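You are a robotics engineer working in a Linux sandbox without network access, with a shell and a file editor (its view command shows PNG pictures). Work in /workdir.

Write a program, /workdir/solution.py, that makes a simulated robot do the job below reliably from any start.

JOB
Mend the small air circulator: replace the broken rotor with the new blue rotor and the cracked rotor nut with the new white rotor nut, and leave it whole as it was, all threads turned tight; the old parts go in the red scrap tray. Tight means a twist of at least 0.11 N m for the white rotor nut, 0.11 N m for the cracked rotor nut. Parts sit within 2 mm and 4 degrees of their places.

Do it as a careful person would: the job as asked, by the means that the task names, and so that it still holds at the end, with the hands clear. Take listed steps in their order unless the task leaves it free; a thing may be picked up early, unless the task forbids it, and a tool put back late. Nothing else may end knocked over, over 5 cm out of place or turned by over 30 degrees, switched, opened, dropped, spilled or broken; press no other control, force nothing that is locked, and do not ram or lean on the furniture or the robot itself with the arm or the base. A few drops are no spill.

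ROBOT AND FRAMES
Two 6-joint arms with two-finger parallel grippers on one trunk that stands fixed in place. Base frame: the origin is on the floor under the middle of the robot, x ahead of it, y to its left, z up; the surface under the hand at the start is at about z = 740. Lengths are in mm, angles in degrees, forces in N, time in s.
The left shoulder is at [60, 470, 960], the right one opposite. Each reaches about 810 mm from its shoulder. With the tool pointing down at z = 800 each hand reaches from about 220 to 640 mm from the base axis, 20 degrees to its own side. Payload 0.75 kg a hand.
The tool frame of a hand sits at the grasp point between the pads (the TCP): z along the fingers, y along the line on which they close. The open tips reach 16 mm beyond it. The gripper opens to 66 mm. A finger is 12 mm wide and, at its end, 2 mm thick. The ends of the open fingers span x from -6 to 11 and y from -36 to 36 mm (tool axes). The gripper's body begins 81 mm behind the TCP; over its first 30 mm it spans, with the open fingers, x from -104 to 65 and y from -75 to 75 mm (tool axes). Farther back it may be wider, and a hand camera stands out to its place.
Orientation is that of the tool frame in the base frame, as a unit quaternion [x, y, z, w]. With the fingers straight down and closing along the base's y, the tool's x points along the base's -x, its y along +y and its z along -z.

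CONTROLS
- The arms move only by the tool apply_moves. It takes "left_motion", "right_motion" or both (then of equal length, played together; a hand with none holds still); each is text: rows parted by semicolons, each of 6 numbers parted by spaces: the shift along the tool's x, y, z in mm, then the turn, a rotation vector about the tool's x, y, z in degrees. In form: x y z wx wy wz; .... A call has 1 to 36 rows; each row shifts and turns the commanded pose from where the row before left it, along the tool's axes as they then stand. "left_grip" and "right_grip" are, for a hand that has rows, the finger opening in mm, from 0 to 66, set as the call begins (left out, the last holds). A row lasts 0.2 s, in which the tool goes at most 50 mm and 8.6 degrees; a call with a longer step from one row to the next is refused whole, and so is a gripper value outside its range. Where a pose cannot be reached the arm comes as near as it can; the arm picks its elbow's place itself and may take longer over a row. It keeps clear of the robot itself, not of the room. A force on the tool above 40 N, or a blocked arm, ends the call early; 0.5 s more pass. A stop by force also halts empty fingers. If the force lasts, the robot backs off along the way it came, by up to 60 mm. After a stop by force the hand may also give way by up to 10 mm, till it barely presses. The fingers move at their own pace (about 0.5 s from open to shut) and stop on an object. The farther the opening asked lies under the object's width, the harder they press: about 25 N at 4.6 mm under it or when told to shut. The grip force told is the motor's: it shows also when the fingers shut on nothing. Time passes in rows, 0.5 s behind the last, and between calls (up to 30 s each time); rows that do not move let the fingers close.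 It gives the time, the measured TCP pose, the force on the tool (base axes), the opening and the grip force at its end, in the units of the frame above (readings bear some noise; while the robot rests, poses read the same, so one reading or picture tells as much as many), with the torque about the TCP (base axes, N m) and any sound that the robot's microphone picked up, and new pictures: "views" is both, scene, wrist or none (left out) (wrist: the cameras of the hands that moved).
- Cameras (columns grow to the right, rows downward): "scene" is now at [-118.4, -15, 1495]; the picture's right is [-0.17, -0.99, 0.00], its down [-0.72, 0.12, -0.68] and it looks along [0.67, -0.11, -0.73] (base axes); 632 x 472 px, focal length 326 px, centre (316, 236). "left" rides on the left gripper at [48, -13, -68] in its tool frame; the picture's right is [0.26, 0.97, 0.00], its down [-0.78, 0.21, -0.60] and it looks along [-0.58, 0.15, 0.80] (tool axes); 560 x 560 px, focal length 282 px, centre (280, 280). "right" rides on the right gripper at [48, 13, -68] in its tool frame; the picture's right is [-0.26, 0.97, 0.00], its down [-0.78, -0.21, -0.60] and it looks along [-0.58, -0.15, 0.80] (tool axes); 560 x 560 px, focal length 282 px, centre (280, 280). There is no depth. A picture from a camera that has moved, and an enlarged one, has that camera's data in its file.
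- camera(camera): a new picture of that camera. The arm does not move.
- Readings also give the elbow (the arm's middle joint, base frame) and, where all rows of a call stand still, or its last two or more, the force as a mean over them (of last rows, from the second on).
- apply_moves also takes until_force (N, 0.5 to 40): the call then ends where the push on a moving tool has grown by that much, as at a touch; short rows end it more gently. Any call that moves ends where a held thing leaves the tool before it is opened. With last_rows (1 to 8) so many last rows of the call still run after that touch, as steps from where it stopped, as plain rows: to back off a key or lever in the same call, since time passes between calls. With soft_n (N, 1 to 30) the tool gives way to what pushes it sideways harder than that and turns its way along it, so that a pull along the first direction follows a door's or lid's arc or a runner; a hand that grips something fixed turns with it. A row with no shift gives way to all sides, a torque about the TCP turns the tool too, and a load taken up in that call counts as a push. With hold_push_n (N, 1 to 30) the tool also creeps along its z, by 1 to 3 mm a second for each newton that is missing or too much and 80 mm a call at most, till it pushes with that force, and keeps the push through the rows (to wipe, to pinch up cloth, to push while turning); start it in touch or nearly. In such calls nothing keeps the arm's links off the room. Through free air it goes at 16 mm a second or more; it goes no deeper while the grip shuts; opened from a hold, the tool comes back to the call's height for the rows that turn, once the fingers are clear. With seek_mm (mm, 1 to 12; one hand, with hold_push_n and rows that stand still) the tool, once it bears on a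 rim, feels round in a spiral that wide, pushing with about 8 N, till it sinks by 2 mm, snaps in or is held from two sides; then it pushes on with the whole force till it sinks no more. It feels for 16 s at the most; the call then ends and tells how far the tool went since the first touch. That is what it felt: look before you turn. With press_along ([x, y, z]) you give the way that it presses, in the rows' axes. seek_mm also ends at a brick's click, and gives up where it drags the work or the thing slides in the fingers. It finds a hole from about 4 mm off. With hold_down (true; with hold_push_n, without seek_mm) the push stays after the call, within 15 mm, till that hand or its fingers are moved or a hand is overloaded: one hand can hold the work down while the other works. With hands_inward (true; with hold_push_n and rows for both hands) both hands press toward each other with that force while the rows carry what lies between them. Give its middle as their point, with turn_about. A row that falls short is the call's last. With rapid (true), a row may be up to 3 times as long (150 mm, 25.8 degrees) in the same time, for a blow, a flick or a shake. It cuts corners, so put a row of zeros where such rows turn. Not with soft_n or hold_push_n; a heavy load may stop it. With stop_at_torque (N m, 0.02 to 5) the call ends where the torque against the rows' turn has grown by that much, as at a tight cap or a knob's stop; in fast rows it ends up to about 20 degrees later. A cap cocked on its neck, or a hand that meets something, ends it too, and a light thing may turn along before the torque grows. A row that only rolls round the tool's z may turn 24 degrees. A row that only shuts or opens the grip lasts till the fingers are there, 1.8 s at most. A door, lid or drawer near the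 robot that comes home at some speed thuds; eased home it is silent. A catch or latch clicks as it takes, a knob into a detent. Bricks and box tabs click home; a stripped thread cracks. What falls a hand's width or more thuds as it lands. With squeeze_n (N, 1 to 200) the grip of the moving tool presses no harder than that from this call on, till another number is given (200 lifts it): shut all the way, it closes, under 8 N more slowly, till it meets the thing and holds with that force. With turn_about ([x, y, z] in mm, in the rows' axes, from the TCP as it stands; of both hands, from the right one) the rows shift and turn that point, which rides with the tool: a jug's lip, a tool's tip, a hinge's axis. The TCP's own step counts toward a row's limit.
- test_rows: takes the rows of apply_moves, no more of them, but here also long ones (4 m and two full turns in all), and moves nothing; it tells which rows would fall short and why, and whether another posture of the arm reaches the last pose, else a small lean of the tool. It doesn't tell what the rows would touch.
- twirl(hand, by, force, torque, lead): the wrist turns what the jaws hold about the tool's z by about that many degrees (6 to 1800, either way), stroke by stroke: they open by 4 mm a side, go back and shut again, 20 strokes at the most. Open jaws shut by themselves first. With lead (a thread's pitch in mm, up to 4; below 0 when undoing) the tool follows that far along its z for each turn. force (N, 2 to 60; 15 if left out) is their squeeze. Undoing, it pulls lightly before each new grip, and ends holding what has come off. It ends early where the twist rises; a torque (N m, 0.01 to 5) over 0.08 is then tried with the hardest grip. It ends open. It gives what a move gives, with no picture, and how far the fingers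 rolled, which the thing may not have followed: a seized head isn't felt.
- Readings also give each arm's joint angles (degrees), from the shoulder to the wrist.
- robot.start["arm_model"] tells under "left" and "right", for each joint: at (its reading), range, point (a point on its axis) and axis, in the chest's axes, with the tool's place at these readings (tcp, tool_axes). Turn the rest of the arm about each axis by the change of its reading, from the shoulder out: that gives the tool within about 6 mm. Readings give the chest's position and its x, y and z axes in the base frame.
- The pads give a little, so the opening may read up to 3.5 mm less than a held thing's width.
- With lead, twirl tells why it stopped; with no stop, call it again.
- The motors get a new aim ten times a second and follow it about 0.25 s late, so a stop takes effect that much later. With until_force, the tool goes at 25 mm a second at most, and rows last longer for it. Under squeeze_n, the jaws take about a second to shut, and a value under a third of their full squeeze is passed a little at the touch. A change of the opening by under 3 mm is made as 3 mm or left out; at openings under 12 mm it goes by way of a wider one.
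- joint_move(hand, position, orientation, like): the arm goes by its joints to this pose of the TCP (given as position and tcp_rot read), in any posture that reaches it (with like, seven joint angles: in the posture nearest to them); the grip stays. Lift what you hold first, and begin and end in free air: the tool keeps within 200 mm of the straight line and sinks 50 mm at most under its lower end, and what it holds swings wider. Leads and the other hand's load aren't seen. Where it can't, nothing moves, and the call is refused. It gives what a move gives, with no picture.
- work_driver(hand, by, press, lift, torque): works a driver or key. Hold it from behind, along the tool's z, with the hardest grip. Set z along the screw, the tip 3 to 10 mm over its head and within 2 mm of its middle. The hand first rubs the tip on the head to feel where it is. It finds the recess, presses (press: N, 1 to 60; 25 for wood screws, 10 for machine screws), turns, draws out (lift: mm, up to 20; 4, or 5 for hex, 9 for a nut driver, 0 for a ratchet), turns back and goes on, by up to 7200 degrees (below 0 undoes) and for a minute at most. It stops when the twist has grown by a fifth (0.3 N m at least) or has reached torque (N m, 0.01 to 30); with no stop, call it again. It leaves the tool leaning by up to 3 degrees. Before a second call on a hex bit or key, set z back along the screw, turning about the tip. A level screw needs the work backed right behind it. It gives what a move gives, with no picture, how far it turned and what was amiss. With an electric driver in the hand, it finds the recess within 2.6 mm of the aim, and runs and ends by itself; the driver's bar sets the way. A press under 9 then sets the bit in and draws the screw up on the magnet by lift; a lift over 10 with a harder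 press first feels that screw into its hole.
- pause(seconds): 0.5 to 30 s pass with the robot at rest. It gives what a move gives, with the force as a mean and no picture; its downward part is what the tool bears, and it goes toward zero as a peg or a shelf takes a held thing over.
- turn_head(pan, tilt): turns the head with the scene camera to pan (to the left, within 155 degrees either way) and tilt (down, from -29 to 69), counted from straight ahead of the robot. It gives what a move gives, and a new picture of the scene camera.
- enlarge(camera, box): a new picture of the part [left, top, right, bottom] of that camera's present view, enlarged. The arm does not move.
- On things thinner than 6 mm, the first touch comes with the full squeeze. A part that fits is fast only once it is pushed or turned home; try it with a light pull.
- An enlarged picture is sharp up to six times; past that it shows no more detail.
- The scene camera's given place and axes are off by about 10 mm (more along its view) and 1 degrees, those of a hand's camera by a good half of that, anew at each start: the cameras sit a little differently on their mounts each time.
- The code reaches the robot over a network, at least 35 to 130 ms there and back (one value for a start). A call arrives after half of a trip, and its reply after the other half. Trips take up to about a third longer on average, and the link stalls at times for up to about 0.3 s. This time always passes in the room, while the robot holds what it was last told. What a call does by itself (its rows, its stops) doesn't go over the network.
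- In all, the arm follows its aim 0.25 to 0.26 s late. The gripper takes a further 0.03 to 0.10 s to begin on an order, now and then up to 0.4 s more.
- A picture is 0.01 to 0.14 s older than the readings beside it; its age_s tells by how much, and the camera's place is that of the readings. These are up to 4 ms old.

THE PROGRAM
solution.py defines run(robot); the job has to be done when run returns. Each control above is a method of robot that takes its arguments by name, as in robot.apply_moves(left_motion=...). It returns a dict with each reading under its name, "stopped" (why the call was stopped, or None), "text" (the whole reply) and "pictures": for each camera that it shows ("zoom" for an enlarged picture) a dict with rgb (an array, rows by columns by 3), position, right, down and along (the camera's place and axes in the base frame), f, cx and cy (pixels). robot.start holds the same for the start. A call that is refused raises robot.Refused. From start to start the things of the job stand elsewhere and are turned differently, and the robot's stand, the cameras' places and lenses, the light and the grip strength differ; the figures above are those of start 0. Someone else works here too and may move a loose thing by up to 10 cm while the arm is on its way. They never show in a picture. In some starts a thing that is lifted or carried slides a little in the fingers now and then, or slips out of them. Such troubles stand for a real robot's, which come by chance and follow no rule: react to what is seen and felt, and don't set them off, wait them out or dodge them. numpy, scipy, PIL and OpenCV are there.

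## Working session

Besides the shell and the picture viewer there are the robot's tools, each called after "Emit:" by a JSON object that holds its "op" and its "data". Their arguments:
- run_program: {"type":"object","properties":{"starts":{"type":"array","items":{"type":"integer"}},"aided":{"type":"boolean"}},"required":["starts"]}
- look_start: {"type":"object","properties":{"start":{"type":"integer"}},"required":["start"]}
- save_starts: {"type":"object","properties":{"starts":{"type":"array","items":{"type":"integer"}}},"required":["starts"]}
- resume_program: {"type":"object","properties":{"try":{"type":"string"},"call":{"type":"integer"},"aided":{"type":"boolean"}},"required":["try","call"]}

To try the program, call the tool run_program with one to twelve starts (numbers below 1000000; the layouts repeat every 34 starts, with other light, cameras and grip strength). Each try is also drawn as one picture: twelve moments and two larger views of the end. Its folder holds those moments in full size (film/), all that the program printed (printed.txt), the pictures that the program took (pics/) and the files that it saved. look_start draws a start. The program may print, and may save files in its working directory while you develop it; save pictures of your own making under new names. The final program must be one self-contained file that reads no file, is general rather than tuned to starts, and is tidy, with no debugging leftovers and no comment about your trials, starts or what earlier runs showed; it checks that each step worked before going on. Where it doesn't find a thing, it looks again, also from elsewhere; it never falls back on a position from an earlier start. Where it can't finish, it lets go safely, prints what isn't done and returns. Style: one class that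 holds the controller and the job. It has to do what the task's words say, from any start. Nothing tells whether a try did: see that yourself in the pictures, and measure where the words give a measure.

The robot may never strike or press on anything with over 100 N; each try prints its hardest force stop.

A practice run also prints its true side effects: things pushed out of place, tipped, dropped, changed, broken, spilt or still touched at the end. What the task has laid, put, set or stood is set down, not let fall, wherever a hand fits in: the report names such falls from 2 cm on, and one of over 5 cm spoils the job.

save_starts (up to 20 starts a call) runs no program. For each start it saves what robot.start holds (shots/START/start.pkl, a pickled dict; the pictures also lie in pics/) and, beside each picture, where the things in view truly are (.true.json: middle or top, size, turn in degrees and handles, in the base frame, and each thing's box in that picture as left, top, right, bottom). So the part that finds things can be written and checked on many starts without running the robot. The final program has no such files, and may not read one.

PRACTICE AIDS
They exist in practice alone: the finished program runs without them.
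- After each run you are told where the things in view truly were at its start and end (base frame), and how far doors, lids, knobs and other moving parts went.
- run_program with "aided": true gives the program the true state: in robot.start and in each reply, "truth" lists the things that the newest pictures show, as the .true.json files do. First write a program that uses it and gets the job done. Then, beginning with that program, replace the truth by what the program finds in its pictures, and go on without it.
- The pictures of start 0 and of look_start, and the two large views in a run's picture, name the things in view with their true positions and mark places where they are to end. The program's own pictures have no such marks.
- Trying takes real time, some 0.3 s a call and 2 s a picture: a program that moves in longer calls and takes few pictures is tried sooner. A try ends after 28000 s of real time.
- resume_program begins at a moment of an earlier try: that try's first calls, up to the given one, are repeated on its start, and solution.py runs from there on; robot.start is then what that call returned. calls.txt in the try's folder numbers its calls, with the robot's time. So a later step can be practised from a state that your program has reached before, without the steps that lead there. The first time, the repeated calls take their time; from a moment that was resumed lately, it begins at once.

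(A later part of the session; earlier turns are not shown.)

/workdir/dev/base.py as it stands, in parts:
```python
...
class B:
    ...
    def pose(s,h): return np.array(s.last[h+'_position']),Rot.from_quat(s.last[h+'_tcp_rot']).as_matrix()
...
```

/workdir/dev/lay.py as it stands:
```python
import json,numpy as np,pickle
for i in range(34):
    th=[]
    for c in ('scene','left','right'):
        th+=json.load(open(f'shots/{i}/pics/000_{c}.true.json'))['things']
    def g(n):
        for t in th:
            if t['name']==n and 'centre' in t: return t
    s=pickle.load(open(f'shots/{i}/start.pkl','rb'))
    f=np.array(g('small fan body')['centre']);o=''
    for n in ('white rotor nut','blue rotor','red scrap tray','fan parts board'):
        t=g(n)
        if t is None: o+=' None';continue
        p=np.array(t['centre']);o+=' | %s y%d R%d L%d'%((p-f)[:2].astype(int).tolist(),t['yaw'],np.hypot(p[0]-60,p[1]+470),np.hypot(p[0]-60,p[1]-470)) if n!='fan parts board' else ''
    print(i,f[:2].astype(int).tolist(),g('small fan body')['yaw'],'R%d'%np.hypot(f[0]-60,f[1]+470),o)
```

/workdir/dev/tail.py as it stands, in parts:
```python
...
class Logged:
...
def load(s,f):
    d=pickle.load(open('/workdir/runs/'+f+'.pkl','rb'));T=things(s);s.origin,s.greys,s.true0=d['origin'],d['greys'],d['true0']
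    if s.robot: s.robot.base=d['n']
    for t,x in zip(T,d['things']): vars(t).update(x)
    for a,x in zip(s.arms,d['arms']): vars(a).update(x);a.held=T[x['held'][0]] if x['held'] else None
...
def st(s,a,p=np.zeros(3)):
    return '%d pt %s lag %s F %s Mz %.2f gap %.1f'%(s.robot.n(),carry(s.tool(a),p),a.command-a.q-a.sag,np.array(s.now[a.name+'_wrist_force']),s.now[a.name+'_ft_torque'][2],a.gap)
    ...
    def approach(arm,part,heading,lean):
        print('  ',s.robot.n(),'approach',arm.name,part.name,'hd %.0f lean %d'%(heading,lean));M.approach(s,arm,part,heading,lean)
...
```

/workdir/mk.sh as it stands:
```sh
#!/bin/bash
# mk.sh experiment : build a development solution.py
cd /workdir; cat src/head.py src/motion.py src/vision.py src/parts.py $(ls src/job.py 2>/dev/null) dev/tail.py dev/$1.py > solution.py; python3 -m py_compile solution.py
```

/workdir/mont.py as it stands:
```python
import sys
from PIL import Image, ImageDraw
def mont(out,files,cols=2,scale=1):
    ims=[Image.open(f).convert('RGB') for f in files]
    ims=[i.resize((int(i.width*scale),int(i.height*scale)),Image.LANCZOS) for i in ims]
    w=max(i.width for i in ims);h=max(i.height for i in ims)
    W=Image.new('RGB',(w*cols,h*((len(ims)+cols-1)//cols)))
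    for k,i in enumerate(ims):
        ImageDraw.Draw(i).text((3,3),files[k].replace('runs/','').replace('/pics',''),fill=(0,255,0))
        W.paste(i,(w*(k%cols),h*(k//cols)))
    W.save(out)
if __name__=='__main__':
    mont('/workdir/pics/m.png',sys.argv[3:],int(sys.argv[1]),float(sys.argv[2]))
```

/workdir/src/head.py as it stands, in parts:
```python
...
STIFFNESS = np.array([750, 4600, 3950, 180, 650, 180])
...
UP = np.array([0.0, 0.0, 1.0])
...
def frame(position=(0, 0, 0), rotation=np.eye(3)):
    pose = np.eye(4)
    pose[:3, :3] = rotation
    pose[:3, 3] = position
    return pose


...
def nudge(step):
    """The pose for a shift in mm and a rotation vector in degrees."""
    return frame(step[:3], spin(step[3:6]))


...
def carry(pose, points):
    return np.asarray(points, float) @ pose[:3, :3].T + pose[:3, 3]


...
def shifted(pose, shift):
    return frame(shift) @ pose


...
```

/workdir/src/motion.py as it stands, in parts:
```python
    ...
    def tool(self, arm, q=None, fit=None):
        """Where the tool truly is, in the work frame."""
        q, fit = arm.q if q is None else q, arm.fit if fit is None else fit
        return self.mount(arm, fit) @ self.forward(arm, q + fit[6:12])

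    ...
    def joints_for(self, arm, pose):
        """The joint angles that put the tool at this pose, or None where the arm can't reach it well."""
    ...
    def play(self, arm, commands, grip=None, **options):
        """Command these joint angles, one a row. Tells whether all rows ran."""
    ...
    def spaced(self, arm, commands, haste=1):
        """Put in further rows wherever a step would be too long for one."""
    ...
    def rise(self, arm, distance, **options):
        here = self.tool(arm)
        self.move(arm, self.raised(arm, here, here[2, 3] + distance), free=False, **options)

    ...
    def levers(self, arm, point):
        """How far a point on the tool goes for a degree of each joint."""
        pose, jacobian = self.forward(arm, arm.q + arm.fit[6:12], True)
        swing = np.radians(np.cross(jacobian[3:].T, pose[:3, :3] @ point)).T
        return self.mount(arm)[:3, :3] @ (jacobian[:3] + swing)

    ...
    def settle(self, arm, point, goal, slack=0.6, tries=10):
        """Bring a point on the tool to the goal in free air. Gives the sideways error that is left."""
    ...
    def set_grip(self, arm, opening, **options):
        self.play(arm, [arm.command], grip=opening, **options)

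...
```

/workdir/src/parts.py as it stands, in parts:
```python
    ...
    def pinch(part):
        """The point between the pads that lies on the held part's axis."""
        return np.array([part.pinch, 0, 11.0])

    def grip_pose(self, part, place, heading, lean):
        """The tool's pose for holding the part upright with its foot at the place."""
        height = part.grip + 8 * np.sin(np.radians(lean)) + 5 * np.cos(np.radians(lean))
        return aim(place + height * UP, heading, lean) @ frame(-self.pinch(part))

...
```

```bash
cd /workdir && cat runs/033_start0/out.txt
```

```text
MODE pitch
   45 approach right guard pin hd 0 lean 0
   48 loc fan h39 s0.97 o0 [-0.1  0.  -0.3] y0.2 t0.0 T [0, 0, 0] y0 t0
   49 loc guard pin h40 s1.00 o0 [ -0.  -92.   92.9] y0.2 t0.0 T [0, -92, 93] y0 t0
51 pt [  0.6 -92.2 113. ] lag [-0.1  0.4  0.6 -0.3 -0.1 -0.3] F [0.9 0.7 4.3] Mz -0.03 gap 15.6 None
     52 pt [ -2.2 -89.9 116.4] lag [-0.4  0.3 -1.3  0.1  0.8 -0.7] F [-5.8 -0.6 -5.6] Mz -0.09 gap 15.6 4/1
     53 pt [  1.6 -92.3 113.2] lag [ 0.4 -1.1  0.5 -0.5 -0.6  0.6] F [ 5.3  0.8 -3.9] Mz 0.08 gap 15.6 0/0
     54 pt [ -1.  -89.8 116.9] lag [-0.4  0.1 -0.8  0.1  0.3 -0.4] F [-6.6 -1.7 -3.7] Mz -0.06 gap 15.6 4/1
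     55 pt [  2.8 -92.7 113.5] lag [ 0.4 -1.2  0.7 -0.3 -0.5  0.2] F [ 6.7  1.4 -3.6] Mz 0.04 gap 15.6 0/0
     56 pt [ -1.1 -90.2 117. ] lag [-0.3  0.3 -1.1 -0.1  0.6 -0.2] F [-5.5 -1.4 -5. ] Mz -0.06 gap 15.6 4/1
     57 pt [ -2.2 -91.5 115.3] lag [-0.2  0.5 -0.6  0.1  0.3 -0.1] F [-4.8 -1.2 -1.5] Mz -0.03 gap 15.6 2/1
MODE roll
   59 approach right guard pin hd 0 lean 0
   62 loc fan h39 s1.00 o1 [-1.3 -1.1 -0.3] y-0.9 t0.1 T [-1, -1, 0] y-1 t0
   63 loc guard pin h40 s1.00 o0 [ -3.  -93.   92.9] y-0.9 t0.0 T [-3, -93, 93] y1 t0
65 pt [ -3.5 -93.2 113.6] lag [-0.2  0.6  0.4 -0.2  0.3 -0.2] F [-0.5  1.2  3.8] Mz 0.00 gap 15.6 None
     66 pt [ -3.3 -90.5 117.3] lag [-0.1  0.1 -0.6 -0.4  0.3  0.2] F [-5.8 -1.5 -4.6] Mz 0.06 gap 15.6 4/1
     67 pt [  0.  -93.2 114.2] lag [-0.3 -1.   0.6  0.8 -0.4 -0.8] F [ 5.1  0.2 -1.7] Mz -0.02 gap 15.7 0/0
     68 pt [ -3.2 -90.2 118.2] lag [ 0.1  0.2 -0.6 -0.8  0.3  0.3] F [-4.9 -2.3 -3.7] Mz 0.06 gap 15.7 4/1
     69 pt [ -0.2 -93.4 114.2] lag [-0.1 -1.1  0.6  0.3 -0.6 -0.2] F [ 3.6  0.5 -0.3] Mz -0.01 gap 15.7 0/0
     70 pt [ -2.7 -90.8 117.8] lag [ 0.2  0.  -0.4 -0.7  0.1  0.5] F [-5.1 -0.6 -3. ] Mz 0.04 gap 15.6 4/1
     71 pt [ -2.  -91.9 116.5] lag [ 0.1  0.4 -0.1 -0.6  0.4  0.4] F [-2.  -1.4  0.2] Mz 0.07 gap 15.6 2/1
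MODE down
   73 approach right guard pin hd 0 lean 0
   76 loc fan h39 s1.00 o0 [-1.  -1.3 -0. ] y-1.2 t0.0 T [-1, -2, 0] y-1 t0
   77 loc guard pin h40 s1.00 o0 [ -2.9 -93.5  92.8] y-1.2 t0.0 T [-3, -94, 93] y-1 t0
     82 pt [ -1.6 -92.6 114.1] lag [ 0.   0.5  0.7 -0.2 -0.4  0. ] F [-0.2 -0.7  2.4] Mz 0.04 gap 29.6 0/0
     83 pt [ -1.5 -92.7 110.1] lag [ 0.   0.5  0.6 -0.2 -0.3 -0. ] F [ 0.7 -0.2  1.8] Mz 0.10 gap 29.6 0/0
84 pt [ -1.5 -93.8 109.2] lag [ 0.1  0.4  0.7  0.  -0.3  0. ] F [ 0.9 -0.5  2.9] Mz 0.02 gap 15.0 None
     85 pt [ -1.3 -93.9 109.1] lag [ 0.1  1.   0.8 -0.   0.2 -0. ] F [ 3.5  1.  10.5] Mz 0.04 gap 15.0 0/0
     86 pt [ -1.3 -94.  109.1] lag [ 0.1  1.8  1.3 -0.   0.2 -0. ] F [ 2.9  0.9 15.9] Mz -0.05 gap 15.0 0/0
  SOUND 87 ['heard: pop']
     87 pt [ -2.7 -94.3 109.5] lag [ 0.1 -0.5 -0.2 -0.   0.6  0. ] F [ 3.6  0.5 -3.2] Mz 0.01 gap 15.0 0/0
     88 pt [ -3.2 -94.5 109.6] lag [ 0.1 -0.4 -0.3  0.1  0.6 -0.1] F [ 3.1  0.4 -3.7] Mz 0.03 gap 15.0 1/0
     89 pt [ -3.3 -94.3 109.4] lag [ 0.  -0.1 -0.1  0.1  0.6 -0.1] F [ 2.7  1.2 -1.2] Mz 0.03 gap 15.0 1/0
     90 pt [ -3.3 -94.3 109.4] lag [ 0.   0.3  0.2  0.1  0.6 -0.1] F [ 4.8  1.9 -0.8] Mz 0.01 gap 15.0 1/0
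     91 pt [ -3.4 -94.4 109.4] lag [ 0.1  0.8  0.6  0.   0.4 -0.1] F [4.8 0.7 1.4] Mz 0.03 gap 14.8 1/0
     92 pt [ -3.4 -94.4 109.4] lag [ 0.1 -0.4 -0.3 -0.1  0.5 -0.1] F [ 3.4  0.4 -2.6] Mz 0.02 gap 14.8 1/0
  SOUND 93 ['heard: snap']
MODE pry
   94 approach right guard pin hd 0 lean 0
   97 NOLOC fan h15 s0.38 o0 [0.6 3.2 0.4] y9.4 t0.1 T [-3, -8, -13] y-5 t12
Traceback (most recent call last):
  File "solution.py", line 1310, in run
    main(s)
    ~~~~^^^
  File "solution.py", line 1322, in main
    s.approach(a,pin,0,0);P=s.grip_pose(pin,pin.pose[:3,3],0,0);Q=P@frame(G)
    ~~~~~~~~~~^^^^^^^^^^^
  File "solution.py", line 1288, in approach
    print('  ',s.robot.n(),'approach',arm.name,part.name,'hd %.0f lean %d'%(heading,lean));M.approach(s,arm,part,heading,lean)
                                                                                           ~~~~~~~~~~^^^^^^^^^^^^^^^^^^^^^^^^^
  File "solution.py", line 929, in approach
    raise Setback("the fan isn't where it stood")
<run_path>.Setback: the fan isn't where it stood
real time 99 cpu 1
```

```bash
cd /workdir && tail -15 runs/033_start0/calls.txt | cut -c1-220; ls runs/033_start0 runs/033_start0/film; python3 - <<'E'
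import pickle
L=pickle.load(open('runs/033_start0/log.pkl','rb'))
for i,(n,k,r,t) in enumerate(L[-15:]):
    print(n,r.get('right_position'),r.get('right_finger_gap'),r.get('right_finger_force'),r.get('right_wrist_force'),r.get('heard'),[ (t['centre'],t['tilt']) for t in r.get('truth',[]) if t['name']=='guard pin'])
E
```

```text
83 144.8 s apply_moves
84 145.8 s apply_moves
85 146.7 s apply_moves
86 147.5 s apply_moves
87 148.4 s apply_moves
88 149.2 s apply_moves
89 150.0 s apply_moves
90 150.8 s apply_moves
91 151.7 s apply_moves
92 152.5 s apply_moves
93 153.9 s apply_moves
94 155.4 s apply_moves
95 157.0 s apply_moves
96 158.2 s apply_moves
97 158.4 s camera
runs/033_start0:
calls.txt
film
film.png
log.pkl
o_048.pkl
o_048_fan.jpg
o_049.pkl
o_049_guard_pin.jpg
o_062.pkl
o_062_fan.jpg
o_063.pkl
o_063_guard_pin.jpg
o_076.pkl
o_076_fan.jpg
o_077.pkl
o_077_guard_pin.jpg
o_097.pkl
o_097_fan.jpg
out.txt
pics
printed.txt
solution.py

runs/033_start0/film:
00_104s.png
01_111s.png
02_111s.png
03_117s.png
04_124s.png
05_131s.png
06_131s.png
07_138s.png
08_146s.png
09_154s.png
10_154s.png
11_158s.png
apply_moves [470.0, -328.3, 869.5] 29.6 0.0 [0.7, -0.2, 1.8] None [([471.0, -145.0, 854.0], 0), ([467.0, -329.0, 854.0], 0)]
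apply_moves [470.1, -329.4, 868.6] 15.0 24.9 [0.9, -0.5, 2.9] None [([471.0, -145.0, 854.0], 0), ([467.0, -329.0, 854.0], 0)]
apply_moves [470.2, -329.5, 868.5] 15.0 24.7 [3.5, 1.0, 10.5] None [([471.0, -145.0, 854.0], 0), ([467.0, -329.0, 854.0], 0)]
apply_moves [470.2, -329.6, 868.5] 15.0 24.6 [2.9, 0.9, 15.9] None [([471.0, -145.0, 854.0], 0), ([467.0, -329.0, 854.0], 0)]
apply_moves [468.9, -329.9, 868.9] 15.0 24.5 [3.6, 0.5, -3.2] pop [([471.0, -145.0, 854.0], 0), ([466.0, -329.0, 854.0], 0)]
apply_moves [468.4, -330.1, 869.0] 15.0 25.5 [3.1, 0.4, -3.7] None [([472.0, -145.0, 854.0], 0), ([465.0, -329.0, 855.0], 0)]
apply_moves [468.3, -329.9, 868.8] 15.0 25.4 [2.7, 1.2, -1.2] None [([472.0, -145.0, 854.0], 0), ([465.0, -329.0, 855.0], 0)]
apply_moves [468.3, -329.9, 868.8] 15.0 25.4 [4.8, 1.9, -0.8] None [([472.0, -145.0, 854.0], 0), ([465.0, -329.0, 855.0], 0)]
apply_moves [468.2, -330.0, 868.8] 14.8 25.0 [4.8, 0.7, 1.4] None [([472.0, -145.0, 854.0], 0), ([465.0, -329.0, 855.0], 0)]
apply_moves [468.2, -330.0, 868.8] 14.8 24.9 [3.4, 0.4, -2.6] None [([472.0, -145.0, 854.0], 0), ([465.0, -329.0, 855.0], 0)]
apply_moves [468.9, -336.3, 868.9] 29.7 0.0 [-1.8, -2.2, 0.0] snap [([472.0, -145.0, 854.0], 0), ([465.0, -329.0, 854.0], 0)]
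apply_moves [464.3, -329.8, 878.2] 30.6 1.4 [1.4, 2.9, -10.9] None [([473.0, -139.0, 852.0], 4), ([462.0, -322.0, 864.0], 3)]
apply_moves [460.8, -327.1, 897.8] 30.4 1.1 [0.7, 1.9, -11.0] None [([477.0, -142.0, 845.0], 12), ([458.0, -321.0, 885.0], 12)]
apply_moves [464.9, -328.4, 897.4] 30.2 0.7 [6.7, 4.6, -8.5] None [([477.0, -143.0, 845.0], 12), ([462.0, -322.0, 884.0], 12)]
camera None None None None None [([477.0, -143.0, 845.0], 12), ([462.0, -322.0, 884.0], 12)]
```

View /workdir/runs/033_start0/film.png

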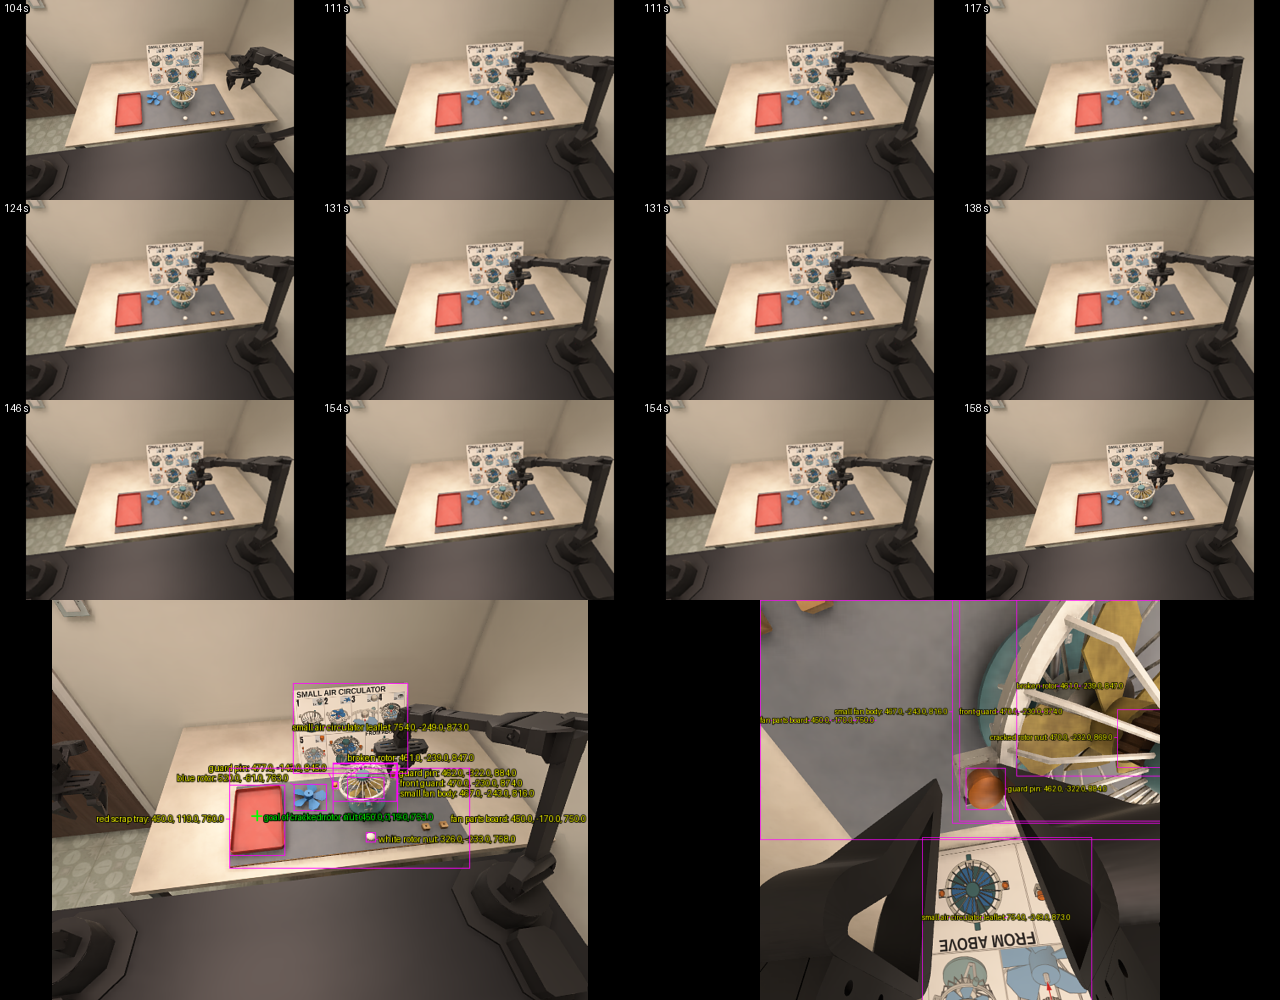

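```bash
cd /workdir && python3 mont.py 2 1.0 runs/033_start0/o_049_guard_pin.jpg runs/033_start0/o_048_fan.jpg && python3 dev/lay.py | head -40
```

```text
0 [470, -235] -90.0 R472  | [-144, 2] y18 R356 L751 | [50, 174] y-90 R615 L702 | [-20, 354] y-90 R706 L524
1 [420, -85] -90.0 R527  | [-41, -150] y-95 R396 L773 | [50, 174] y-90 R693 L559 | [-20, 354] y-90 R813 L394
2 [470, -185] -90.0 R499  | [-180, -186] y149 R250 L871 | [50, 174] y-90 R649 L665 | [-20, 354] y-90 R748 L492
3 [420, -185] -90.0 R459  | [-27, -188] y-152 R346 L906 | [50, 174] y-90 R615 L632 | [-20, 354] y-90 R723 L454
4 [520, -235] -90.0 R516  | [-92, -202] y-89 R369 L978 | [50, 174] y-90 R653 L736 | [-20, 354] y-90 R735 L562
5 [470, -135] -90.0 R529  | [-167, -65] y144 R363 L712 | [50, 174] y-90 R686 L630 | [-20, 354] y-90 R791 L463
6 [420, -85] -90.0 R527  | [37, -177] y-146 R448 L832 | [50, 174] y-90 R693 L559 | [-20, 354] y-90 R813 L394
7 [470, -35] -90.0 R597  | [-160, -192] y81 R348 L740 | [50, 174] y-90 R763 L566 | [-20, 354] y-90 R880 L418
8 [470, -135] -90.0 R529  | [-88, 141] y24 R574 L564 | [50, 174] y-90 R686 L630 | [-20, 354] y-90 R791 L463
9 [420, -185] -90.0 R459  | [7, -161] y66 R387 L894 | [50, 174] y-90 R615 L632 | [-20, 354] y-90 R723 L454
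10 [470, -135] -90.0 R529  | [-153, -87] y149 R357 L738 | [50, 174] y-90 R686 L630 | [-20, 354] y-90 R791 L463
11 [420, -135] -90.0 R491  | [-147, -81] y-54 R331 L718 | [-49, 191] y97 R611 L517 | [-20, 354] y-90 R768 L422
12 [520, -235] -90.0 R516  | [-21, -162] y-98 R445 L971 | [50, 174] y-90 R653 L736 | [-20, 354] y-90 R735 L562
13 [420, -85] -90.0 R527  | [-94, -169] y68 R342 L771 | [50, 174] y-90 R693 L559 | [-20, 354] y-90 R813 L394
14 [420, -235] -90.0 R429  | [-37, -172] y135 R329 L934 | [50, 174] y-90 R579 L670 | [-20, 354] y-90 R680 L488
15 [420, -85] -90.0 R527  | [39, -183] y150 R447 L838 | [50, 174] y-90 R693 L559 | [-20, 354] y-90 R813 L394
16 [470, -135] -90.0 R529  | [-169, 24] y-113 R432 L629 | [50, 174] y-90 R686 L630 | [-20, 354] y-90 R791 L463
17 [520, -185] -90.0 R541  | [-133, 70] y53 R482 L670 | [50, 174] y-90 R686 L701 | [-20, 354] y-90 R775 L533
18 [470, -135] -90.0 R529  | [-173, -36] y-9 R381 L683 | [50, 174] y-90 R686 L630 | [-20, 354] y-90 R791 L463
19 [420, -85] -90.0 R527  | [-21, -180] y4 R396 L809 | [50, 174] y-90 R693 L559 | [-20, 354] y-90 R813 L394
20 [470, -85] -90.0 R562  | [-135, -22] y-148 R455 L639 | [29, 183] y-90 R717 L575 | [-20, 354] y-90 R835 L438
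21 [420, -185] -90.0 R459  | [-57, 164] y14 R541 L576 | [50, 174] y-90 R615 L632 | [-20, 354] y-90 R723 L454
22 [520, -185] -90.0 R541  | [-115, -143] y-147 R373 L869 | [50, 174] y-90 R686 L701 | [-20, 354] y-90 R775 L533
23 [420, -185] -90.0 R459  | [-24, -134] y-69 R368 L857 | [50, 174] y-90 R615 L632 | [-20, 354] y-90 R723 L454
24 [470, -185] -90.0 R499  | [-30, -183] y33 R393 L920 | [50, 174] y-90 R649 L665 | [-20, 354] y-90 R748 L492
25 [420, -85] -90.0 R527  | [-141, -138] y-132 R330 L726 | [50, 174] y-90 R693 L559 | [-20, 354] y-90 R813 L394
26 [470, -35] -90.0 R597  | [20, -178] y-116 R500 L807 | [50, 174] y-90 R763 L566 | [-20, 354] y-90 R880 L418
27 [470, -135] -90.0 R529  | [-157, -78] y137 R360 L728 | [50, 174] y-90 R686 L630 | [-20, 354] y-90 R791 L463
28 [470, -85] -90.0 R562  | [13, -137] y-46 R490 L811 | [50, 174] y-90 R723 L597 | [-20, 354] y-90 R835 L438
29 [420, -85] -90.0 R527  | [-32, -179] y84 R387 L803 | [50, 174] y-90 R693 L559 | [-20, 354] y-90 R813 L394
30 [570, -185] -90.0 R584  | [16, -135] y122 R546 L949 | [-2, 183] y-4 R690 L693 | [-20, 354] y-90 R805 L575
31 [520, -135] -90.0 R569  | [-154, -193] y-154 R337 L854 | [-35, 185] y99 R671 L597 | [-20, 354] y-90 R817 L506
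32 [470, -135] -90.0 R529  | [-178, -121] y9 R315 L762 | [50, 174] y-90 R686 L630 | [-20, 354] y-90 R791 L463
33 [470, -35] -90.0 R597  | [-149, 30] y66 R533 L541 | [50, 174] y-90 R763 L566 | [-20, 354] y-90 R880 L418
```

View /workdir/pics/m.png

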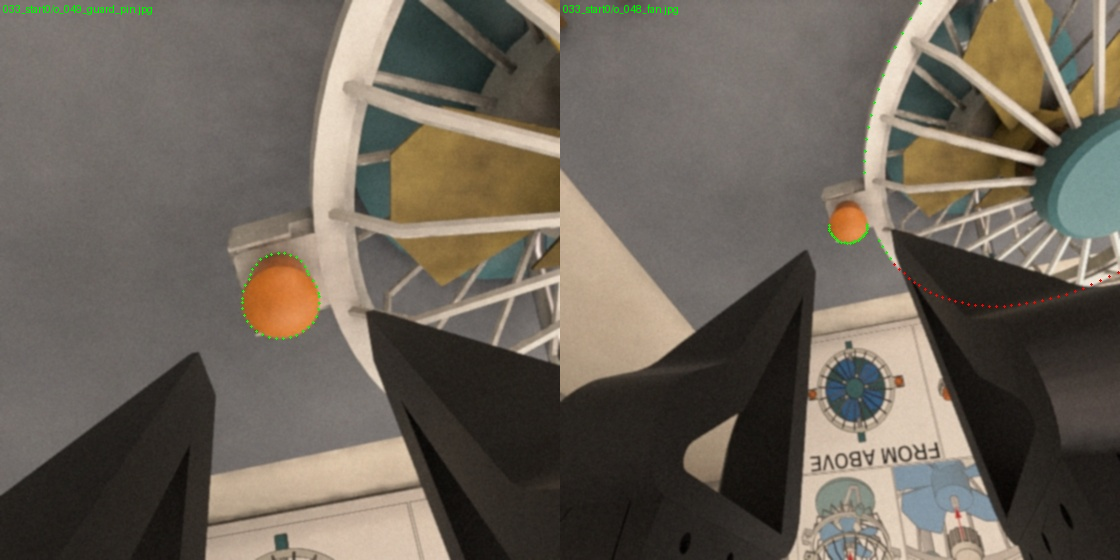

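```bash
cd /workdir && ls runs | tr '\n' ' '; for d in $(ls -d runs/01[0-9]* runs/02[0-8]*); do n=$(grep -c -i "pop" $d/out.txt 2>/dev/null); [ "$n" != "0" ] && echo $d $n; done; ls dev
```

```text
003_start0 004_start0 005_start0 005_start1 005_start3 005_start5 006_start0 006_start3 007_start0 008_start0 009_start0 010_start0 010_start3 011_start0 012_start0 013_start0 014_start1 014_start13 014_start35 014_start6 014_start69 015_start10 015_start12 015_start2 015_start32 015_start34 015_start4 015_start5 015_start68 015_start8 015_start9 016_start103 016_start137 016_start15 016_start19 016_start25 016_start29 016_start40 016_start47 016_start49 016_start53 016_start59 016_start63 017_start0 018_start0 019_start0 020_start0 021_start0 022_start0 023_start0 024_start0 025_start0 026_start0 027_start1 027_start12 027_start2 027_start3 027_start4 027_start5 027_start8 027_start9 028_start0 029_start0 030_start0 031_start15 031_start19 031_start25 031_start29 032_start0 033_start0 a1.py
a2.py
a3.py
a4.py
a5.py
a6.py
a7.py
ba.pkl
ba.py
ba2.pkl
ba2.py
base.py
core0.py
e1.py
e2.py
e3.py
e4.py
e5.py
e6.py
fan0.pkl
fan0.py
fing.pkl
fing.py
g1.py
geo.py
he.pkl
kin.py
lay.py
logger.py
t.py
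tail.py
vis0.py
x1.py
x2.py
x3.py
x4.py
x5.py
x6.py
x7.py
x8.py
y1.py
y2.py
```

```bash
cd /workdir && python3 - <<'E'
import pickle,glob,numpy as np
np.set_printoptions(precision=1,suppress=True,linewidth=200)
for f in sorted(glob.glob('runs/0[012]*/log.pkl')):
    try: L=pickle.load(open(f,'rb'))
    except Exception as e: continue
    for i,e in enumerate(L):
        r=e[2]
        if isinstance(r,dict) and r.get('heard'):
            p=[x[2] for x in L[:i] if 'right_position' in x[2]][-1]
            print(f[5:-8],i,r['heard'],'dP',np.array(r['right_position'])-p['right_position'],'F',p['right_wrist_force'],'->',r['right_wrist_force'],'gap',p['right_finger_gap'],r['right_finger_gap'],'LF',r['left_wrist_force'][2])
E
```

```text
012_start0 22 pop dP [-0.4 -2.3 36.3] F [1.0, 3.3, -10.8] -> [-0.3, 0.9, -3.9] gap 15.6 15.6 LF -2.3
014_start1 42 pop dP [ 1.4 -3.6  0.9] F [2.0, 3.8, -0.8] -> [1.1, 0.5, 0.2] gap 28.0 15.5 LF 1.4
014_start13 47 pop dP [ 1.9 -0.2  6.6] F [1.8, 3.3, -7.4] -> [-1.9, -1.0, -4.2] gap 15.5 15.5 LF -0.2
014_start35 41 pop dP [1.2 0.3 4.6] F [0.2, 3.2, -6.7] -> [-1.2, 0.8, -3.0] gap 15.4 15.4 LF 36.8
014_start6 46 pop dP [1.7 0.  4. ] F [0.3, -0.5, -4.4] -> [1.8, 0.0, -3.1] gap 15.4 15.4 LF 0.2
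014_start69 42 pop dP [ 0.3 -0.9 -0.1] F [0.6, 0.5, -1.4] -> [1.2, 1.3, -0.5] gap 28.0 15.4 LF 0.3
015_start10 30 pop dP [ 5.2 -0.6 10.9] F [3.3, 3.4, -8.9] -> [0.3, 0.7, -1.8] gap 15.4 15.4 LF 1.2
015_start12 33 pop dP [ 7.1 -3.  15.6] F [3.2, 3.2, -10.2] -> [3.5, 0.7, -2.2] gap 15.5 15.5 LF 0.7
015_start2 32 pop dP [ 4.2 -0.8 10.9] F [-0.2, 1.1, -9.4] -> [0.1, 0.7, -3.2] gap 15.6 15.6 LF 0.7
015_start32 27 pop dP [0.7 0.2 2.2] F [-3.2, -1.0, -5.8] -> [-2.8, -1.3, -2.8] gap 15.5 15.5 LF 1.7
015_start34 30 pop dP [ 4.8 -1.3 10.9] F [2.1, 1.9, -9.5] -> [1.1, 0.3, -2.0] gap 15.6 15.6 LF 1.5
015_start5 37 pop dP [ 5.9 -1.4 14.4] F [1.9, 3.3, -9.7] -> [0.3, 0.9, -3.3] gap 15.5 15.5 LF 1.0
015_start8 36 pop dP [ 6.3 -2.2 15.5] F [0.8, 2.0, -11.3] -> [0.4, -0.5, -2.4] gap 15.4 15.4 LF 0.0
015_start9 26 pop dP [0.5 0.1 0.9] F [-0.8, -0.9, -2.3] -> [-0.8, 0.2, -2.8] gap 15.5 15.5 LF 1.5
016_start103 41 pop dP [1.5 0.2 4.1] F [-0.7, 0.7, -6.9] -> [-1.8, -0.3, -2.9] gap 15.6 15.6 LF 28.8
016_start137 39 pop dP [1.1 0.4 2.9] F [0.5, 1.3, -5.9] -> [-0.2, 1.0, -2.0] gap 15.5 15.5 LF 27.6
016_start15 40 pop dP [ 0.  -0.1  0.1] F [0.0, 0.5, -2.9] -> [0.5, 1.1, -0.9] gap 15.4 15.4 LF 28.8
016_start19 44 pop dP [1.2 0.3 3. ] F [-2.4, -0.7, -3.5] -> [0.0, 0.4, -1.0] gap 15.5 15.5 LF 27.8
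016_start25 39 pop dP [ 0.1 -0.3  1.6] F [-0.3, -0.6, -0.4] -> [-1.1, -1.0, 0.0] gap 15.6 15.6 LF 27.2
016_start29 40 pop dP [0.  0.  1.5] F [1.7, 1.8, -2.1] -> [1.0, 1.3, 0.1] gap 15.7 15.7 LF 27.6
016_start40 37 pop dP [0.9 0.4 1.8] F [-0.9, -1.3, -7.2] -> [0.1, 0.3, -0.8] gap 15.5 15.5 LF 27.9
016_start47 39 pop dP [-0.3 -0.2  1.6] F [0.4, 0.8, -0.2] -> [-0.3, 0.9, -0.4] gap 15.6 15.6 LF 25.2
016_start49 42 pop dP [0.1 0.  0.1] F [-3.1, -2.0, -5.7] -> [-0.5, -0.1, -2.2] gap 15.5 15.5 LF 27.3
016_start53 41 pop dP [0.4 0.2 0.1] F [2.1, 0.2, -0.4] -> [0.3, 1.0, 0.2] gap 15.4 15.4 LF 26.5
016_start59 39 pop dP [0.4 0.1 2.4] F [-2.7, -1.0, -3.1] -> [-2.7, -2.0, -1.7] gap 15.5 15.5 LF 26.6
016_start63 41 pop dP [ 0.3 -0.1  0.3] F [-0.7, 0.8, -0.5] -> [-0.2, 1.1, -0.4] gap 15.5 15.5 LF 27.6
018_start0 47 pop dP [0.8 0.7 3.5] F [1.9, 2.4, -7.7] -> [1.3, 3.2, -4.3] gap 15.4 15.5 LF -1.7
```

```bash
cd /workdir && cat > dev/y3.py <<'E'
def ft(s):
    th=s.now['truth'];f=[t for t in th if t['name']=='small fan body'];p=sorted([t['centre'] for t in th if t['name']=='guard pin'],key=lambda c:c[1])
    return '%s t%d y%d'%((np.array(p[0])-s.true0-[0,-92,105]).astype(int),f[0]['tilt'],f[0]['yaw']+90)
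def wind(s,a,G,F): return np.degrees(np.array(F,float)@s.levers(a,G))/STIFFNESS
def goto(s,a,P,G,F=(0,0,0)):
    s.play(a,s.spaced(a,[s.joints_for(a,P)+a.sag+wind(s,a,G,F)]));print('    ',F,st(s,a,G),ft(s));return s.now.get('heard')
def main(s):
    load(s,'029_start0/s01');a=s.right;pin=s.pins[0];G=s.pinch(pin)
    for mode in ('x','y','pitch','roll'):
        print('MODE',mode)
        s.approach(a,pin,0,0);P=s.grip_pose(pin,pin.pose[:3,3],0,0);Q=P@frame(G)
        s.set_grip(a,0);print(st(s,a,G),s.now.get('heard'));pop=None
        seq=[(P,(0,0,-10))]
        if mode=='x': seq+=[(P,(f,0,-10)) for f in (5,-5,8,-8,11,-11)]
        if mode=='y': seq+=[(P,(0,f,-10)) for f in (3,-3,5,-5,7,-7)]
        if mode=='pitch': seq+=[(Q@nudge([0,0,0,0,w,0])@frame(-G),(0,0,-10)) for w in (4,-4,8,-8)]
        if mode=='roll': seq+=[(Q@nudge([0,0,0,w,0,0])@frame(-G),(0,0,-10)) for w in (3,-3,6,-6)]
        for T,f in seq:
            if goto(s,a,T,G,f): pop=1;break
        goto(s,a,P,G)
        if pop:
            for f in (4,8,14):
                if goto(s,a,P,G,(0,0,-f)): break
            goto(s,a,P,G)
        s.set_grip(a,26);s.rise(a,20)
VERBOSE=True
E
./mk.sh y3
```

```text
(no output)
```

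Emit:
{"op": "resume_program", "data": {"try": "runs/029_start0", "call": 45, "aided": true}}

```text
start 0: the program ran to its end; ended at 145 s after 39 calls; force stops 0; side effects: none; picture: runs/034_start0/film.png
truly, at the start (base frame, mm): blue rotor middle [520.0, -61.0, 763.0], turned -90.0 degrees; front guard middle [470.0, -235.0, 864.0], turned -90.0 degrees; white rotor nut middle [326.0, -233.0, 758.0], turned 18.0 degrees; guard pin middle [470.0, -143.0, 854.0], turned -90.0 degrees; guard pin middle [470.0, -327.0, 854.0], turned -90.0 degrees; broken rotor middle [463.0, -238.0, 835.0], turned -90.0 degrees; cracked rotor nut middle [470.0, -235.0, 858.0], turned -90.0 degrees; red scrap tray top [450.0, 119.0, 753.0], turned -90.0 degrees; small fan body middle [470.0, -235.0, 804.0], turned -90.0 degrees; red scrap tray middle [450.0, 119.0, 760.0], turned -90.0 degrees; fan parts board middle [450.0, -170.0, 750.0], turned -90.0 degrees
truly, at the end (base frame, mm): blue rotor middle [520.0, -61.0, 763.0], turned -90.0 degrees; front guard middle [457.0, -268.0, 864.0], turned -80.0 degrees; white rotor nut middle [326.0, -233.0, 758.0], turned 18.0 degrees; guard pin middle [442.0, -178.0, 854.0], turned -80.0 degrees; guard pin middle [473.0, -360.0, 854.0], turned -81.0 degrees; broken rotor middle [451.0, -273.0, 835.0], turned -78.0 degrees; cracked rotor nut middle [457.0, -269.0, 858.0], turned -80.0 degrees; red scrap tray top [450.0, 119.0, 753.0], turned -90.0 degrees; small fan body middle [457.0, -269.0, 804.0], turned -80.0 degrees; fan parts board middle [450.0, -170.0, 750.0], turned -90.0 degrees; small air circulator leaflet middle [754.0, -249.0, 873.0], turned -91.0 degrees; red scrap tray middle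 [450.0, 119.0, 760.0], turned -90.0 degrees
```

```bash
cd /workdir && sed 's/lag \[[^]]*\]//; s/Mz.*gap//' runs/034_start0/out.txt | grep -v ' loc '
```

```text
MODE x
   45 approach right guard pin hd 0 lean 0
51 pt [  0.2 -92.2 113. ]  F [-0.2  0.5  2.3]  15.6 None
     (0, 0, -10) 52 pt [  0.3 -92.2 112.9]  F [-0.1 -0.1  8.5]  15.6 [0 0 0] t0 y0
     (5, 0, -10) 53 pt [  3.1 -94.2 112.8]  F [-3.3  1.1  6.9]  15.6 [ 3 -2  0] t0 y3
     (-5, 0, -10) 54 pt [ -0.5 -96.6 112.7]  F [ 7.9 -4.3  7.3]  15.6 [ 0 -4  0] t0 y1
     (8, 0, -10) 55 pt [   7.9 -102.   112.5]  F [-9.4 -1.6  6.2]  15.6 [  7 -10   0] t0 y7
     (-8, 0, -10) 56 pt [  -2.2 -104.2  112.6]  F [11.2 -8.9  8.9]  15.6 [ -2 -12   0] t0 y3
     (11, 0, -10) 57 pt [  14.8 -110.7  112.1]  F [-6.6 -1.6  5.5]  15.6 [ 14 -19   0] t0 y14
     (-11, 0, -10) 58 pt [  -8.  -106.1  111.9]  F [ 10.9 -10.5  10.8]  15.7 [ -8 -14   0] t0 y6
     (0, 0, 0) 59 pt [  -1.5 -105.5  111.9]  F [-1.  -5.8 -0.5]  15.7 [ -2 -14   0] t0 y8
MODE y
   61 approach right guard pin hd 0 lean 0
71 pt [  -0.9 -105.7  115. ]  F [ 0.2 -1.   2.8]  15.6 None
     (0, 0, -10) 72 pt [  -0.9 -105.8  115. ]  F [ 2.  -0.1  5.5]  15.6 [ -1 -14   0] t0 y9
     (0, 3, -10) 73 pt [  -0.9 -105.7  115. ]  F [ 0.7 -8.5  6.9]  15.6 [ -1 -14   0] t0 y9
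     (0, -3, -10) 74 pt [  -0.4 -109.5  114. ]  F [-0.8  5.9  3.8]  15.7 [ -1 -17  -1] t2 y9
     (0, 5, -10) 75 pt [  -0.7 -105.7  114.6]  F [  0.5 -14.8   6.8]  15.6 [ -1 -14   0] t0 y9
     (0, -5, -10) 76 pt [   0.4 -118.9  111.1]  F [-1.4  6.4  1.2]  15.6 [  0 -26  -4] t7 y9
     (0, 7, -10) 77 pt [ -5.6 -82.  114.1]  F [ 3.2 -6.5  3.1]  15.7 [-5 10  0] t0 y9
     (0, -7, -10) 78 pt [   4.5 -137.8  111.3]  F [-0.7  6.2  1.6]  15.4 [  5 -45  -4] t7 y8
     (0, 0, 0) 79 pt [   2.2 -124.7  114.7]  F [-2.  -8.3  1.4]  15.6 [  2 -33   0] t0 y10
MODE pitch
   81 approach right guard pin hd 0 lean 0
   84 NOLOC fan h5 s0.11 o0 [ -0.  -26.1   0. ] y-1.9 t0.0 T [-13, -34, 0] y10 t0
Traceback (most recent call last):
  File "solution.py", line 1310, in run
    main(s)
    ~~~~^^^
  File "solution.py", line 1323, in main
    s.approach(a,pin,0,0);P=s.grip_pose(pin,pin.pose[:3,3],0,0);Q=P@frame(G)
    ~~~~~~~~~~^^^^^^^^^^^
  File "solution.py", line 1288, in approach
    print('  ',s.robot.n(),'approach',arm.name,part.name,'hd %.0f lean %d'%(heading,lean));M.approach(s,arm,part,heading,lean)
                                                                                           ~~~~~~~~~~^^^^^^^^^^^^^^^^^^^^^^^^^
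  File "solution.py", line 929, in approach
    raise Setback("the fan isn't where it stood")
<run_path>.Setback: the fan isn't where it stood
real time 89 cpu 1
```

```bash
cd /workdir && python3 - <<'E'
import pickle,glob,numpy as np
np.set_printoptions(precision=1,suppress=True,linewidth=200)
for f in ['014_start1','014_start69','015_start9','016_start53','016_start25']:
    L=pickle.load(open('runs/%s/log.pkl'%f,'rb'))
    i=[i for i,e in enumerate(L) if isinstance(e[2],dict) and e[2].get('heard')][0]
    print(f)
    for e in L[i-4:i+2]:
        r=e[2]
        if 'right_position' in r:
            print(' ',{k:(v if not isinstance(v,str) else v[:40]) for k,v in e[1].items() if k!='views'},r['right_position'],r['right_wrist_force'],r['right_finger_gap'],'L',r['left_position'],r['left_wrist_force'][2],r.get('heard'),[t['centre'] for t in r.get('truth',[]) if t['name']=='guard pin'][-1:])
E
sed -n '/^def main/,$p' runs/016_start53/solution.py | head -50
```

```text
014_start1
  {'right_motion': '0.551 -0.770 0.144 -0.257 0.579 0.738'} [420.2, -170.5, 871.1] [2.4, 2.0, -1.0] 28.0 L [409.3, -74.0, 902.8] 1.9 None [[420.0, -177.0, 854.0]]
  {'right_motion': '0.034 -0.158 0.082 -0.290 0.225 0.502'} [420.0, -170.3, 871.0] [2.1, 2.4, -1.6] 28.0 L [409.3, -74.0, 902.8] 1.6 None [[420.0, -177.0, 854.0]]
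  {'right_motion': '0.043 -0.222 0.109 -0.264 0.357 0.534'} [420.5, -170.6, 870.9] [4.3, 4.5, -1.5] 28.0 L [409.3, -74.0, 902.8] 0.3 None [[420.0, -177.0, 854.0]]
  {'right_motion': '0.019 -0.222 0.128 -0.335 0.398 0.669'} [420.0, -170.4, 870.8] [2.0, 3.8, -0.8] 28.0 L [409.3, -74.0, 902.8] 1.6 None [[420.0, -177.0, 854.0]]
  {'right_motion': '0.000 0.000 0.000 -0.000 0.000 0.000', 'right_grip': 0.0} [421.4, -174.0, 871.7] [1.1, 0.5, 0.2] 15.5 L [409.3, -74.0, 902.8] 1.4 pop [[421.0, -177.0, 855.0]]
  {'right_motion': '-2.066 1.600 -2.147 -0.915 -0.155 0.724'} [421.5, -174.1, 871.6] [0.1, 0.0, -0.6] 15.5 L [409.3, -74.0, 902.8] 0.7 None [[421.0, -177.0, 855.0]]
014_start69
  {'right_motion': '0.000 0.000 -0.000 -0.000 -0.000 -0.000'} [420.9, -171.0, 871.2] [0.3, 0.9, -1.0] 28.0 L [408.7, -71.5, 902.8] 2.2 None [[420.0, -177.0, 854.0]]
  {'right_motion': '0.000 0.000 -0.000 -0.000 -0.000 -0.000'} [420.9, -171.0, 871.2] [1.0, 0.7, -1.5] 28.0 L [408.7, -71.5, 902.8] 0.7 None [[420.0, -177.0, 854.0]]
  {'right_motion': '0.000 0.000 -0.000 -0.000 -0.000 -0.000'} [420.9, -171.0, 871.2] [0.5, 0.2, -1.6] 28.0 L [408.7, -71.5, 902.8] 1.9 None [[420.0, -177.0, 854.0]]
  {'right_motion': '0.000 0.000 -0.000 -0.000 -0.000 -0.000'} [420.9, -171.0, 871.2] [0.6, 0.5, -1.4] 28.0 L [408.7, -71.5, 902.8] 2.8 None [[420.0, -177.0, 854.0]]
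  {'right_motion': '0.000 0.000 -0.000 -0.000 -0.000 -0.000', 'right_grip': 0.0} [421.2, -171.9, 871.1] [1.2, 1.3, -0.5] 15.4 L [408.7, -71.5, 902.9] 0.3 pop [[420.0, -177.0, 854.0]]
  {'right_motion': '-1.905 0.274 -1.893 -0.283 -0.121 0.431'} [421.2, -171.9, 871.3] [-1.1, -1.0, -1.1] 15.4 L [408.7, -71.5, 902.9] 0.6 None [[420.0, -177.0, 854.0]]
015_start9
  {'right_motion': '-0.729 0.618 -0.024 -0.082 -0.300 -0.074'} [419.9, -270.6, 874.3] [-0.9, -1.6, -1.5] 28.1 L [319.1, 470.5, 1011.6] 1.3 None [[420.0, -277.0, 854.0]]
  {'right_motion': '0.000 0.000 0.000 -0.000 -0.000 0.000', 'right_grip': 0.0} [420.1, -270.4, 874.4] [0.0, 0.4, -0.4] 15.5 L [319.1, 470.5, 1011.6] 1.4 None [[420.0, -277.0, 854.0]]
  {'right_motion': '0.290 1.456 -0.178 -0.131 0.199 -0.044'} [420.2, -270.6, 874.4] [-2.0, -1.3, -0.3] 15.5 L [319.1, 470.5, 1011.6] 1.2 None [[420.0, -277.0, 854.0]]
  {'right_motion': '-0.977 0.202 -0.869 -0.052 -0.212 -0.048'} [420.2, -270.5, 874.4] [-0.8, -0.9, -2.3] 15.5 L [319.1, 470.5, 1011.6] 1.5 None [[420.0, -277.0, 854.0]]
  {'right_motion': '-0.976 0.201 -0.855 -0.052 -0.212 -0.048'} [420.7, -270.4, 875.3] [-0.8, 0.2, -2.8] 15.5 L [319.1, 470.5, 1011.6] 1.5 pop [[420.0, -277.0, 856.0]]
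  {'right_motion': '-1.194 0.183 -1.741 -0.046 -0.215 -0.043'} [421.1, -270.4, 875.5] [0.2, 0.3, -2.5] 15.5 L [319.1, 470.5, 1011.6] 0.9 None [[421.0, -277.0, 856.0]]
016_start53
  {'right_motion': '-0.000 0.000 -0.000 -0.000 0.000 -0.000', 'right_grip': 0.0} [422.0, -182.6, 870.7] [1.9, 1.5, 0.2] 15.4 L [407.2, -82.2, 903.5] 26.4 None [[420.0, -177.0, 854.0]]
  {'right_motion': '-0.893 -0.288 0.409 0.220 -0.374 -0.008'} [422.0, -182.6, 870.7] [1.3, 0.7, 0.6] 15.4 L [407.2, -82.2, 903.5] 27.9 None [[420.0, -177.0, 854.0]]
  {'right_motion': '-0.909 0.275 -1.122 -0.081 -0.219 -0.041'} [422.0, -182.6, 870.7] [1.3, 2.2, 0.7] 15.4 L [407.2, -82.2, 903.6] 27.0 None [[420.0, -177.0, 854.0]]
  {'right_motion': '-0.912 0.274 -1.125 -0.081 -0.219 -0.041'} [422.0, -182.6, 870.7] [2.1, 0.2, -0.4] 15.4 L [407.2, -82.2, 903.6] 27.4 None [[420.0, -177.0, 854.0]]
  {'right_motion': '-0.914 0.273 -1.125 -0.081 -0.219 -0.041'} [422.4, -182.4, 870.8] [0.3, 1.0, 0.2] 15.4 L [407.2, -82.2, 903.5] 26.5 pop [[420.0, -177.0, 854.0]]
  {'right_motion': '-0.936 0.272 -1.268 -0.081 -0.219 -0.041'} [422.7, -182.7, 872.4] [1.1, 0.1, -0.3] 15.4 L [407.2, -82.2, 903.5] 27.3 None [[420.0, -177.0, 856.0]]
016_start25
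  {'right_motion': '0.005 0.035 -0.012 0.047 -0.048 -0.027'} [418.3, -167.9, 874.0] [2.3, 2.0, -2.6] 27.9 L [409.5, -77.4, 910.0] 25.9 None [[420.0, -177.0, 854.0]]
  {'right_motion': '-0.000 0.000 0.000 0.000 -0.000 0.000'} [418.3, -167.9, 874.0] [1.8, 2.9, -1.5] 27.9 L [409.5, -77.4, 910.0] 26.3 None [[420.0, -177.0, 854.0]]
  {'right_motion': '-0.000 0.000 0.000 0.000 -0.000 0.000', 'right_grip': 0.0} [418.4, -167.8, 874.0] [1.9, 3.3, -0.2] 15.6 L [409.5, -77.4, 910.0] 25.7 None [[420.0, -177.0, 854.0]]
  {'right_motion': '0.838 1.640 0.321 0.363 0.178 -0.610'} [418.3, -167.8, 874.0] [-0.3, -0.6, -0.4] 15.6 L [409.5, -77.4, 910.0] 28.0 None [[420.0, -177.0, 854.0]]
  {'right_motion': '-1.017 0.220 -1.084 -0.070 -0.220 -0.038'} [418.4, -168.1, 875.6] [-1.1, -1.0, 0.0] 15.6 L [409.5, -77.3, 910.0] 27.2 pop [[420.0, -177.0, 856.0]]
  {'right_motion': '-1.412 0.144 -2.629 -0.060 -0.226 -0.025'} [418.5, -167.8, 876.4] [-1.3, 0.2, -2.2] 15.6 L [409.5, -77.3, 910.0] 27.3 None [[420.0, -177.0, 857.0]]
def main(s):
    begin(s);a=s.right;b=s.left
    calib(s,a,RV);s.park(a);calib(s,b,LV);dump(s,'cal')
    az=s.azimuth(b,np.zeros(3));H=np.array([0,0,136.])-4*along(az);tip=np.array([11,0,16.])
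    s.travel(b,holding(H+25*UP,tip,az,48),height=230,grip=0);s.move(b,holding(H+2*UP,tip,az,48))
    for f in (6,15,22): s.creep(b,tip,carry(s.tool(b),tip)*[0,0,1]+H*[1,1,0]-.3*UP,force=-f*UP);print(st(s,b,tip))
    P=PIN_SEATS[0]+23.7*UP;G=np.array([2,0,9.5]);hd,lean=0,10
    s.travel(a,holding(P+14*UP,G,hd,lean),height=170,grip=28)
    s.move(a,holding(P,G,hd,lean));s.settle(a,G,P,.8,4)
    s.set_grip(a,0);print(st(s,a,G));dump(s,'g')
    if a.gap>19: return
    w=wind(s,a,a.q,G,UP)
    for f in range(1,32):
        p=carry(s.tool(a),G);q=s.joints_for(a,holding(P*[1,1,0]+p[2]*UP,G,hd,lean))
        s.play(a,s.spaced(a,[q+a.sag+w*f+[0,-.55,0,0,0,0]]))
        p=carry(s.tool(a),G);print('R',f,round(p[2]-P[2],1),s.now['right_wrist_force'][2],s.now['left_wrist_force'][2])
        if p[2]>P[2]+10: break
    print('T',tr(s,'guard pin','small fan body'))
```

```bash
cd /workdir && cat > dev/y3.py <<'E'
def ft(s):
    th=s.now['truth'];f=[t for t in th if t['name']=='small fan body'];p=sorted([t['centre'] for t in th if t['name']=='guard pin'],key=lambda c:c[1])
    return '%s t%d y%d'%((np.array(p[0])-s.true0-[0,-92,105]).astype(int),f[0]['tilt'],f[0]['yaw']+90)
def wind(s,a,G,F): return np.degrees(np.array(F,float)@s.levers(a,G))/STIFFNESS
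def goto(s,a,P,G,F=(0,0,0),**o):
    s.play(a,s.spaced(a,[s.joints_for(a,P)+a.sag+wind(s,a,G,F)]),**o);print('    ',F,s.robot.n(),carry(s.tool(a),G),s.now['right_wrist_force'],a.gap,ft(s));return s.now.get('heard')
def main(s):
    load(s,'029_start0/s01');a=s.right;pin=s.pins[0];G=s.pinch(pin)
    for mode in ('x','down','off','tips'):
        print('MODE',mode)
        s.approach(a,pin,0,0);P=s.grip_pose(pin,pin.pose[:3,3],0,0);Q=P@frame(G)
        if mode=='off': s.settle(a,G,Q[:3,3]+[0,3,0],1,3)
        if mode=='tips':
            s.set_grip(a,19);goto(s,a,shifted(P,-5*UP),G,(0,0,-8))
        s.set_grip(a,0);print(st(s,a,G),s.now.get('heard'));pop=None
        seq=[]
        if mode=='x': seq+=[(P,(0,0,-10))]+[(P,(f,0,-10)) for f in (6,-6)]
        if mode=='down': seq+=[(P,(0,0,-10)),(P,(0,0,-18))]
        seq+=[(P,(0,0,f)) for f in (0,3,5,7)]
        for T,f in seq:
            if goto(s,a,T,G,f): pop=1;break
        goto(s,a,P,G)
        if pop:
            for f in (4,8,14):
                if goto(s,a,P,G,(0,0,-f)): break
            goto(s,a,P,G)
        s.set_grip(a,24);s.rise(a,20)
VERBOSE=True
E
./mk.sh y3
```

```text
(no output)
```

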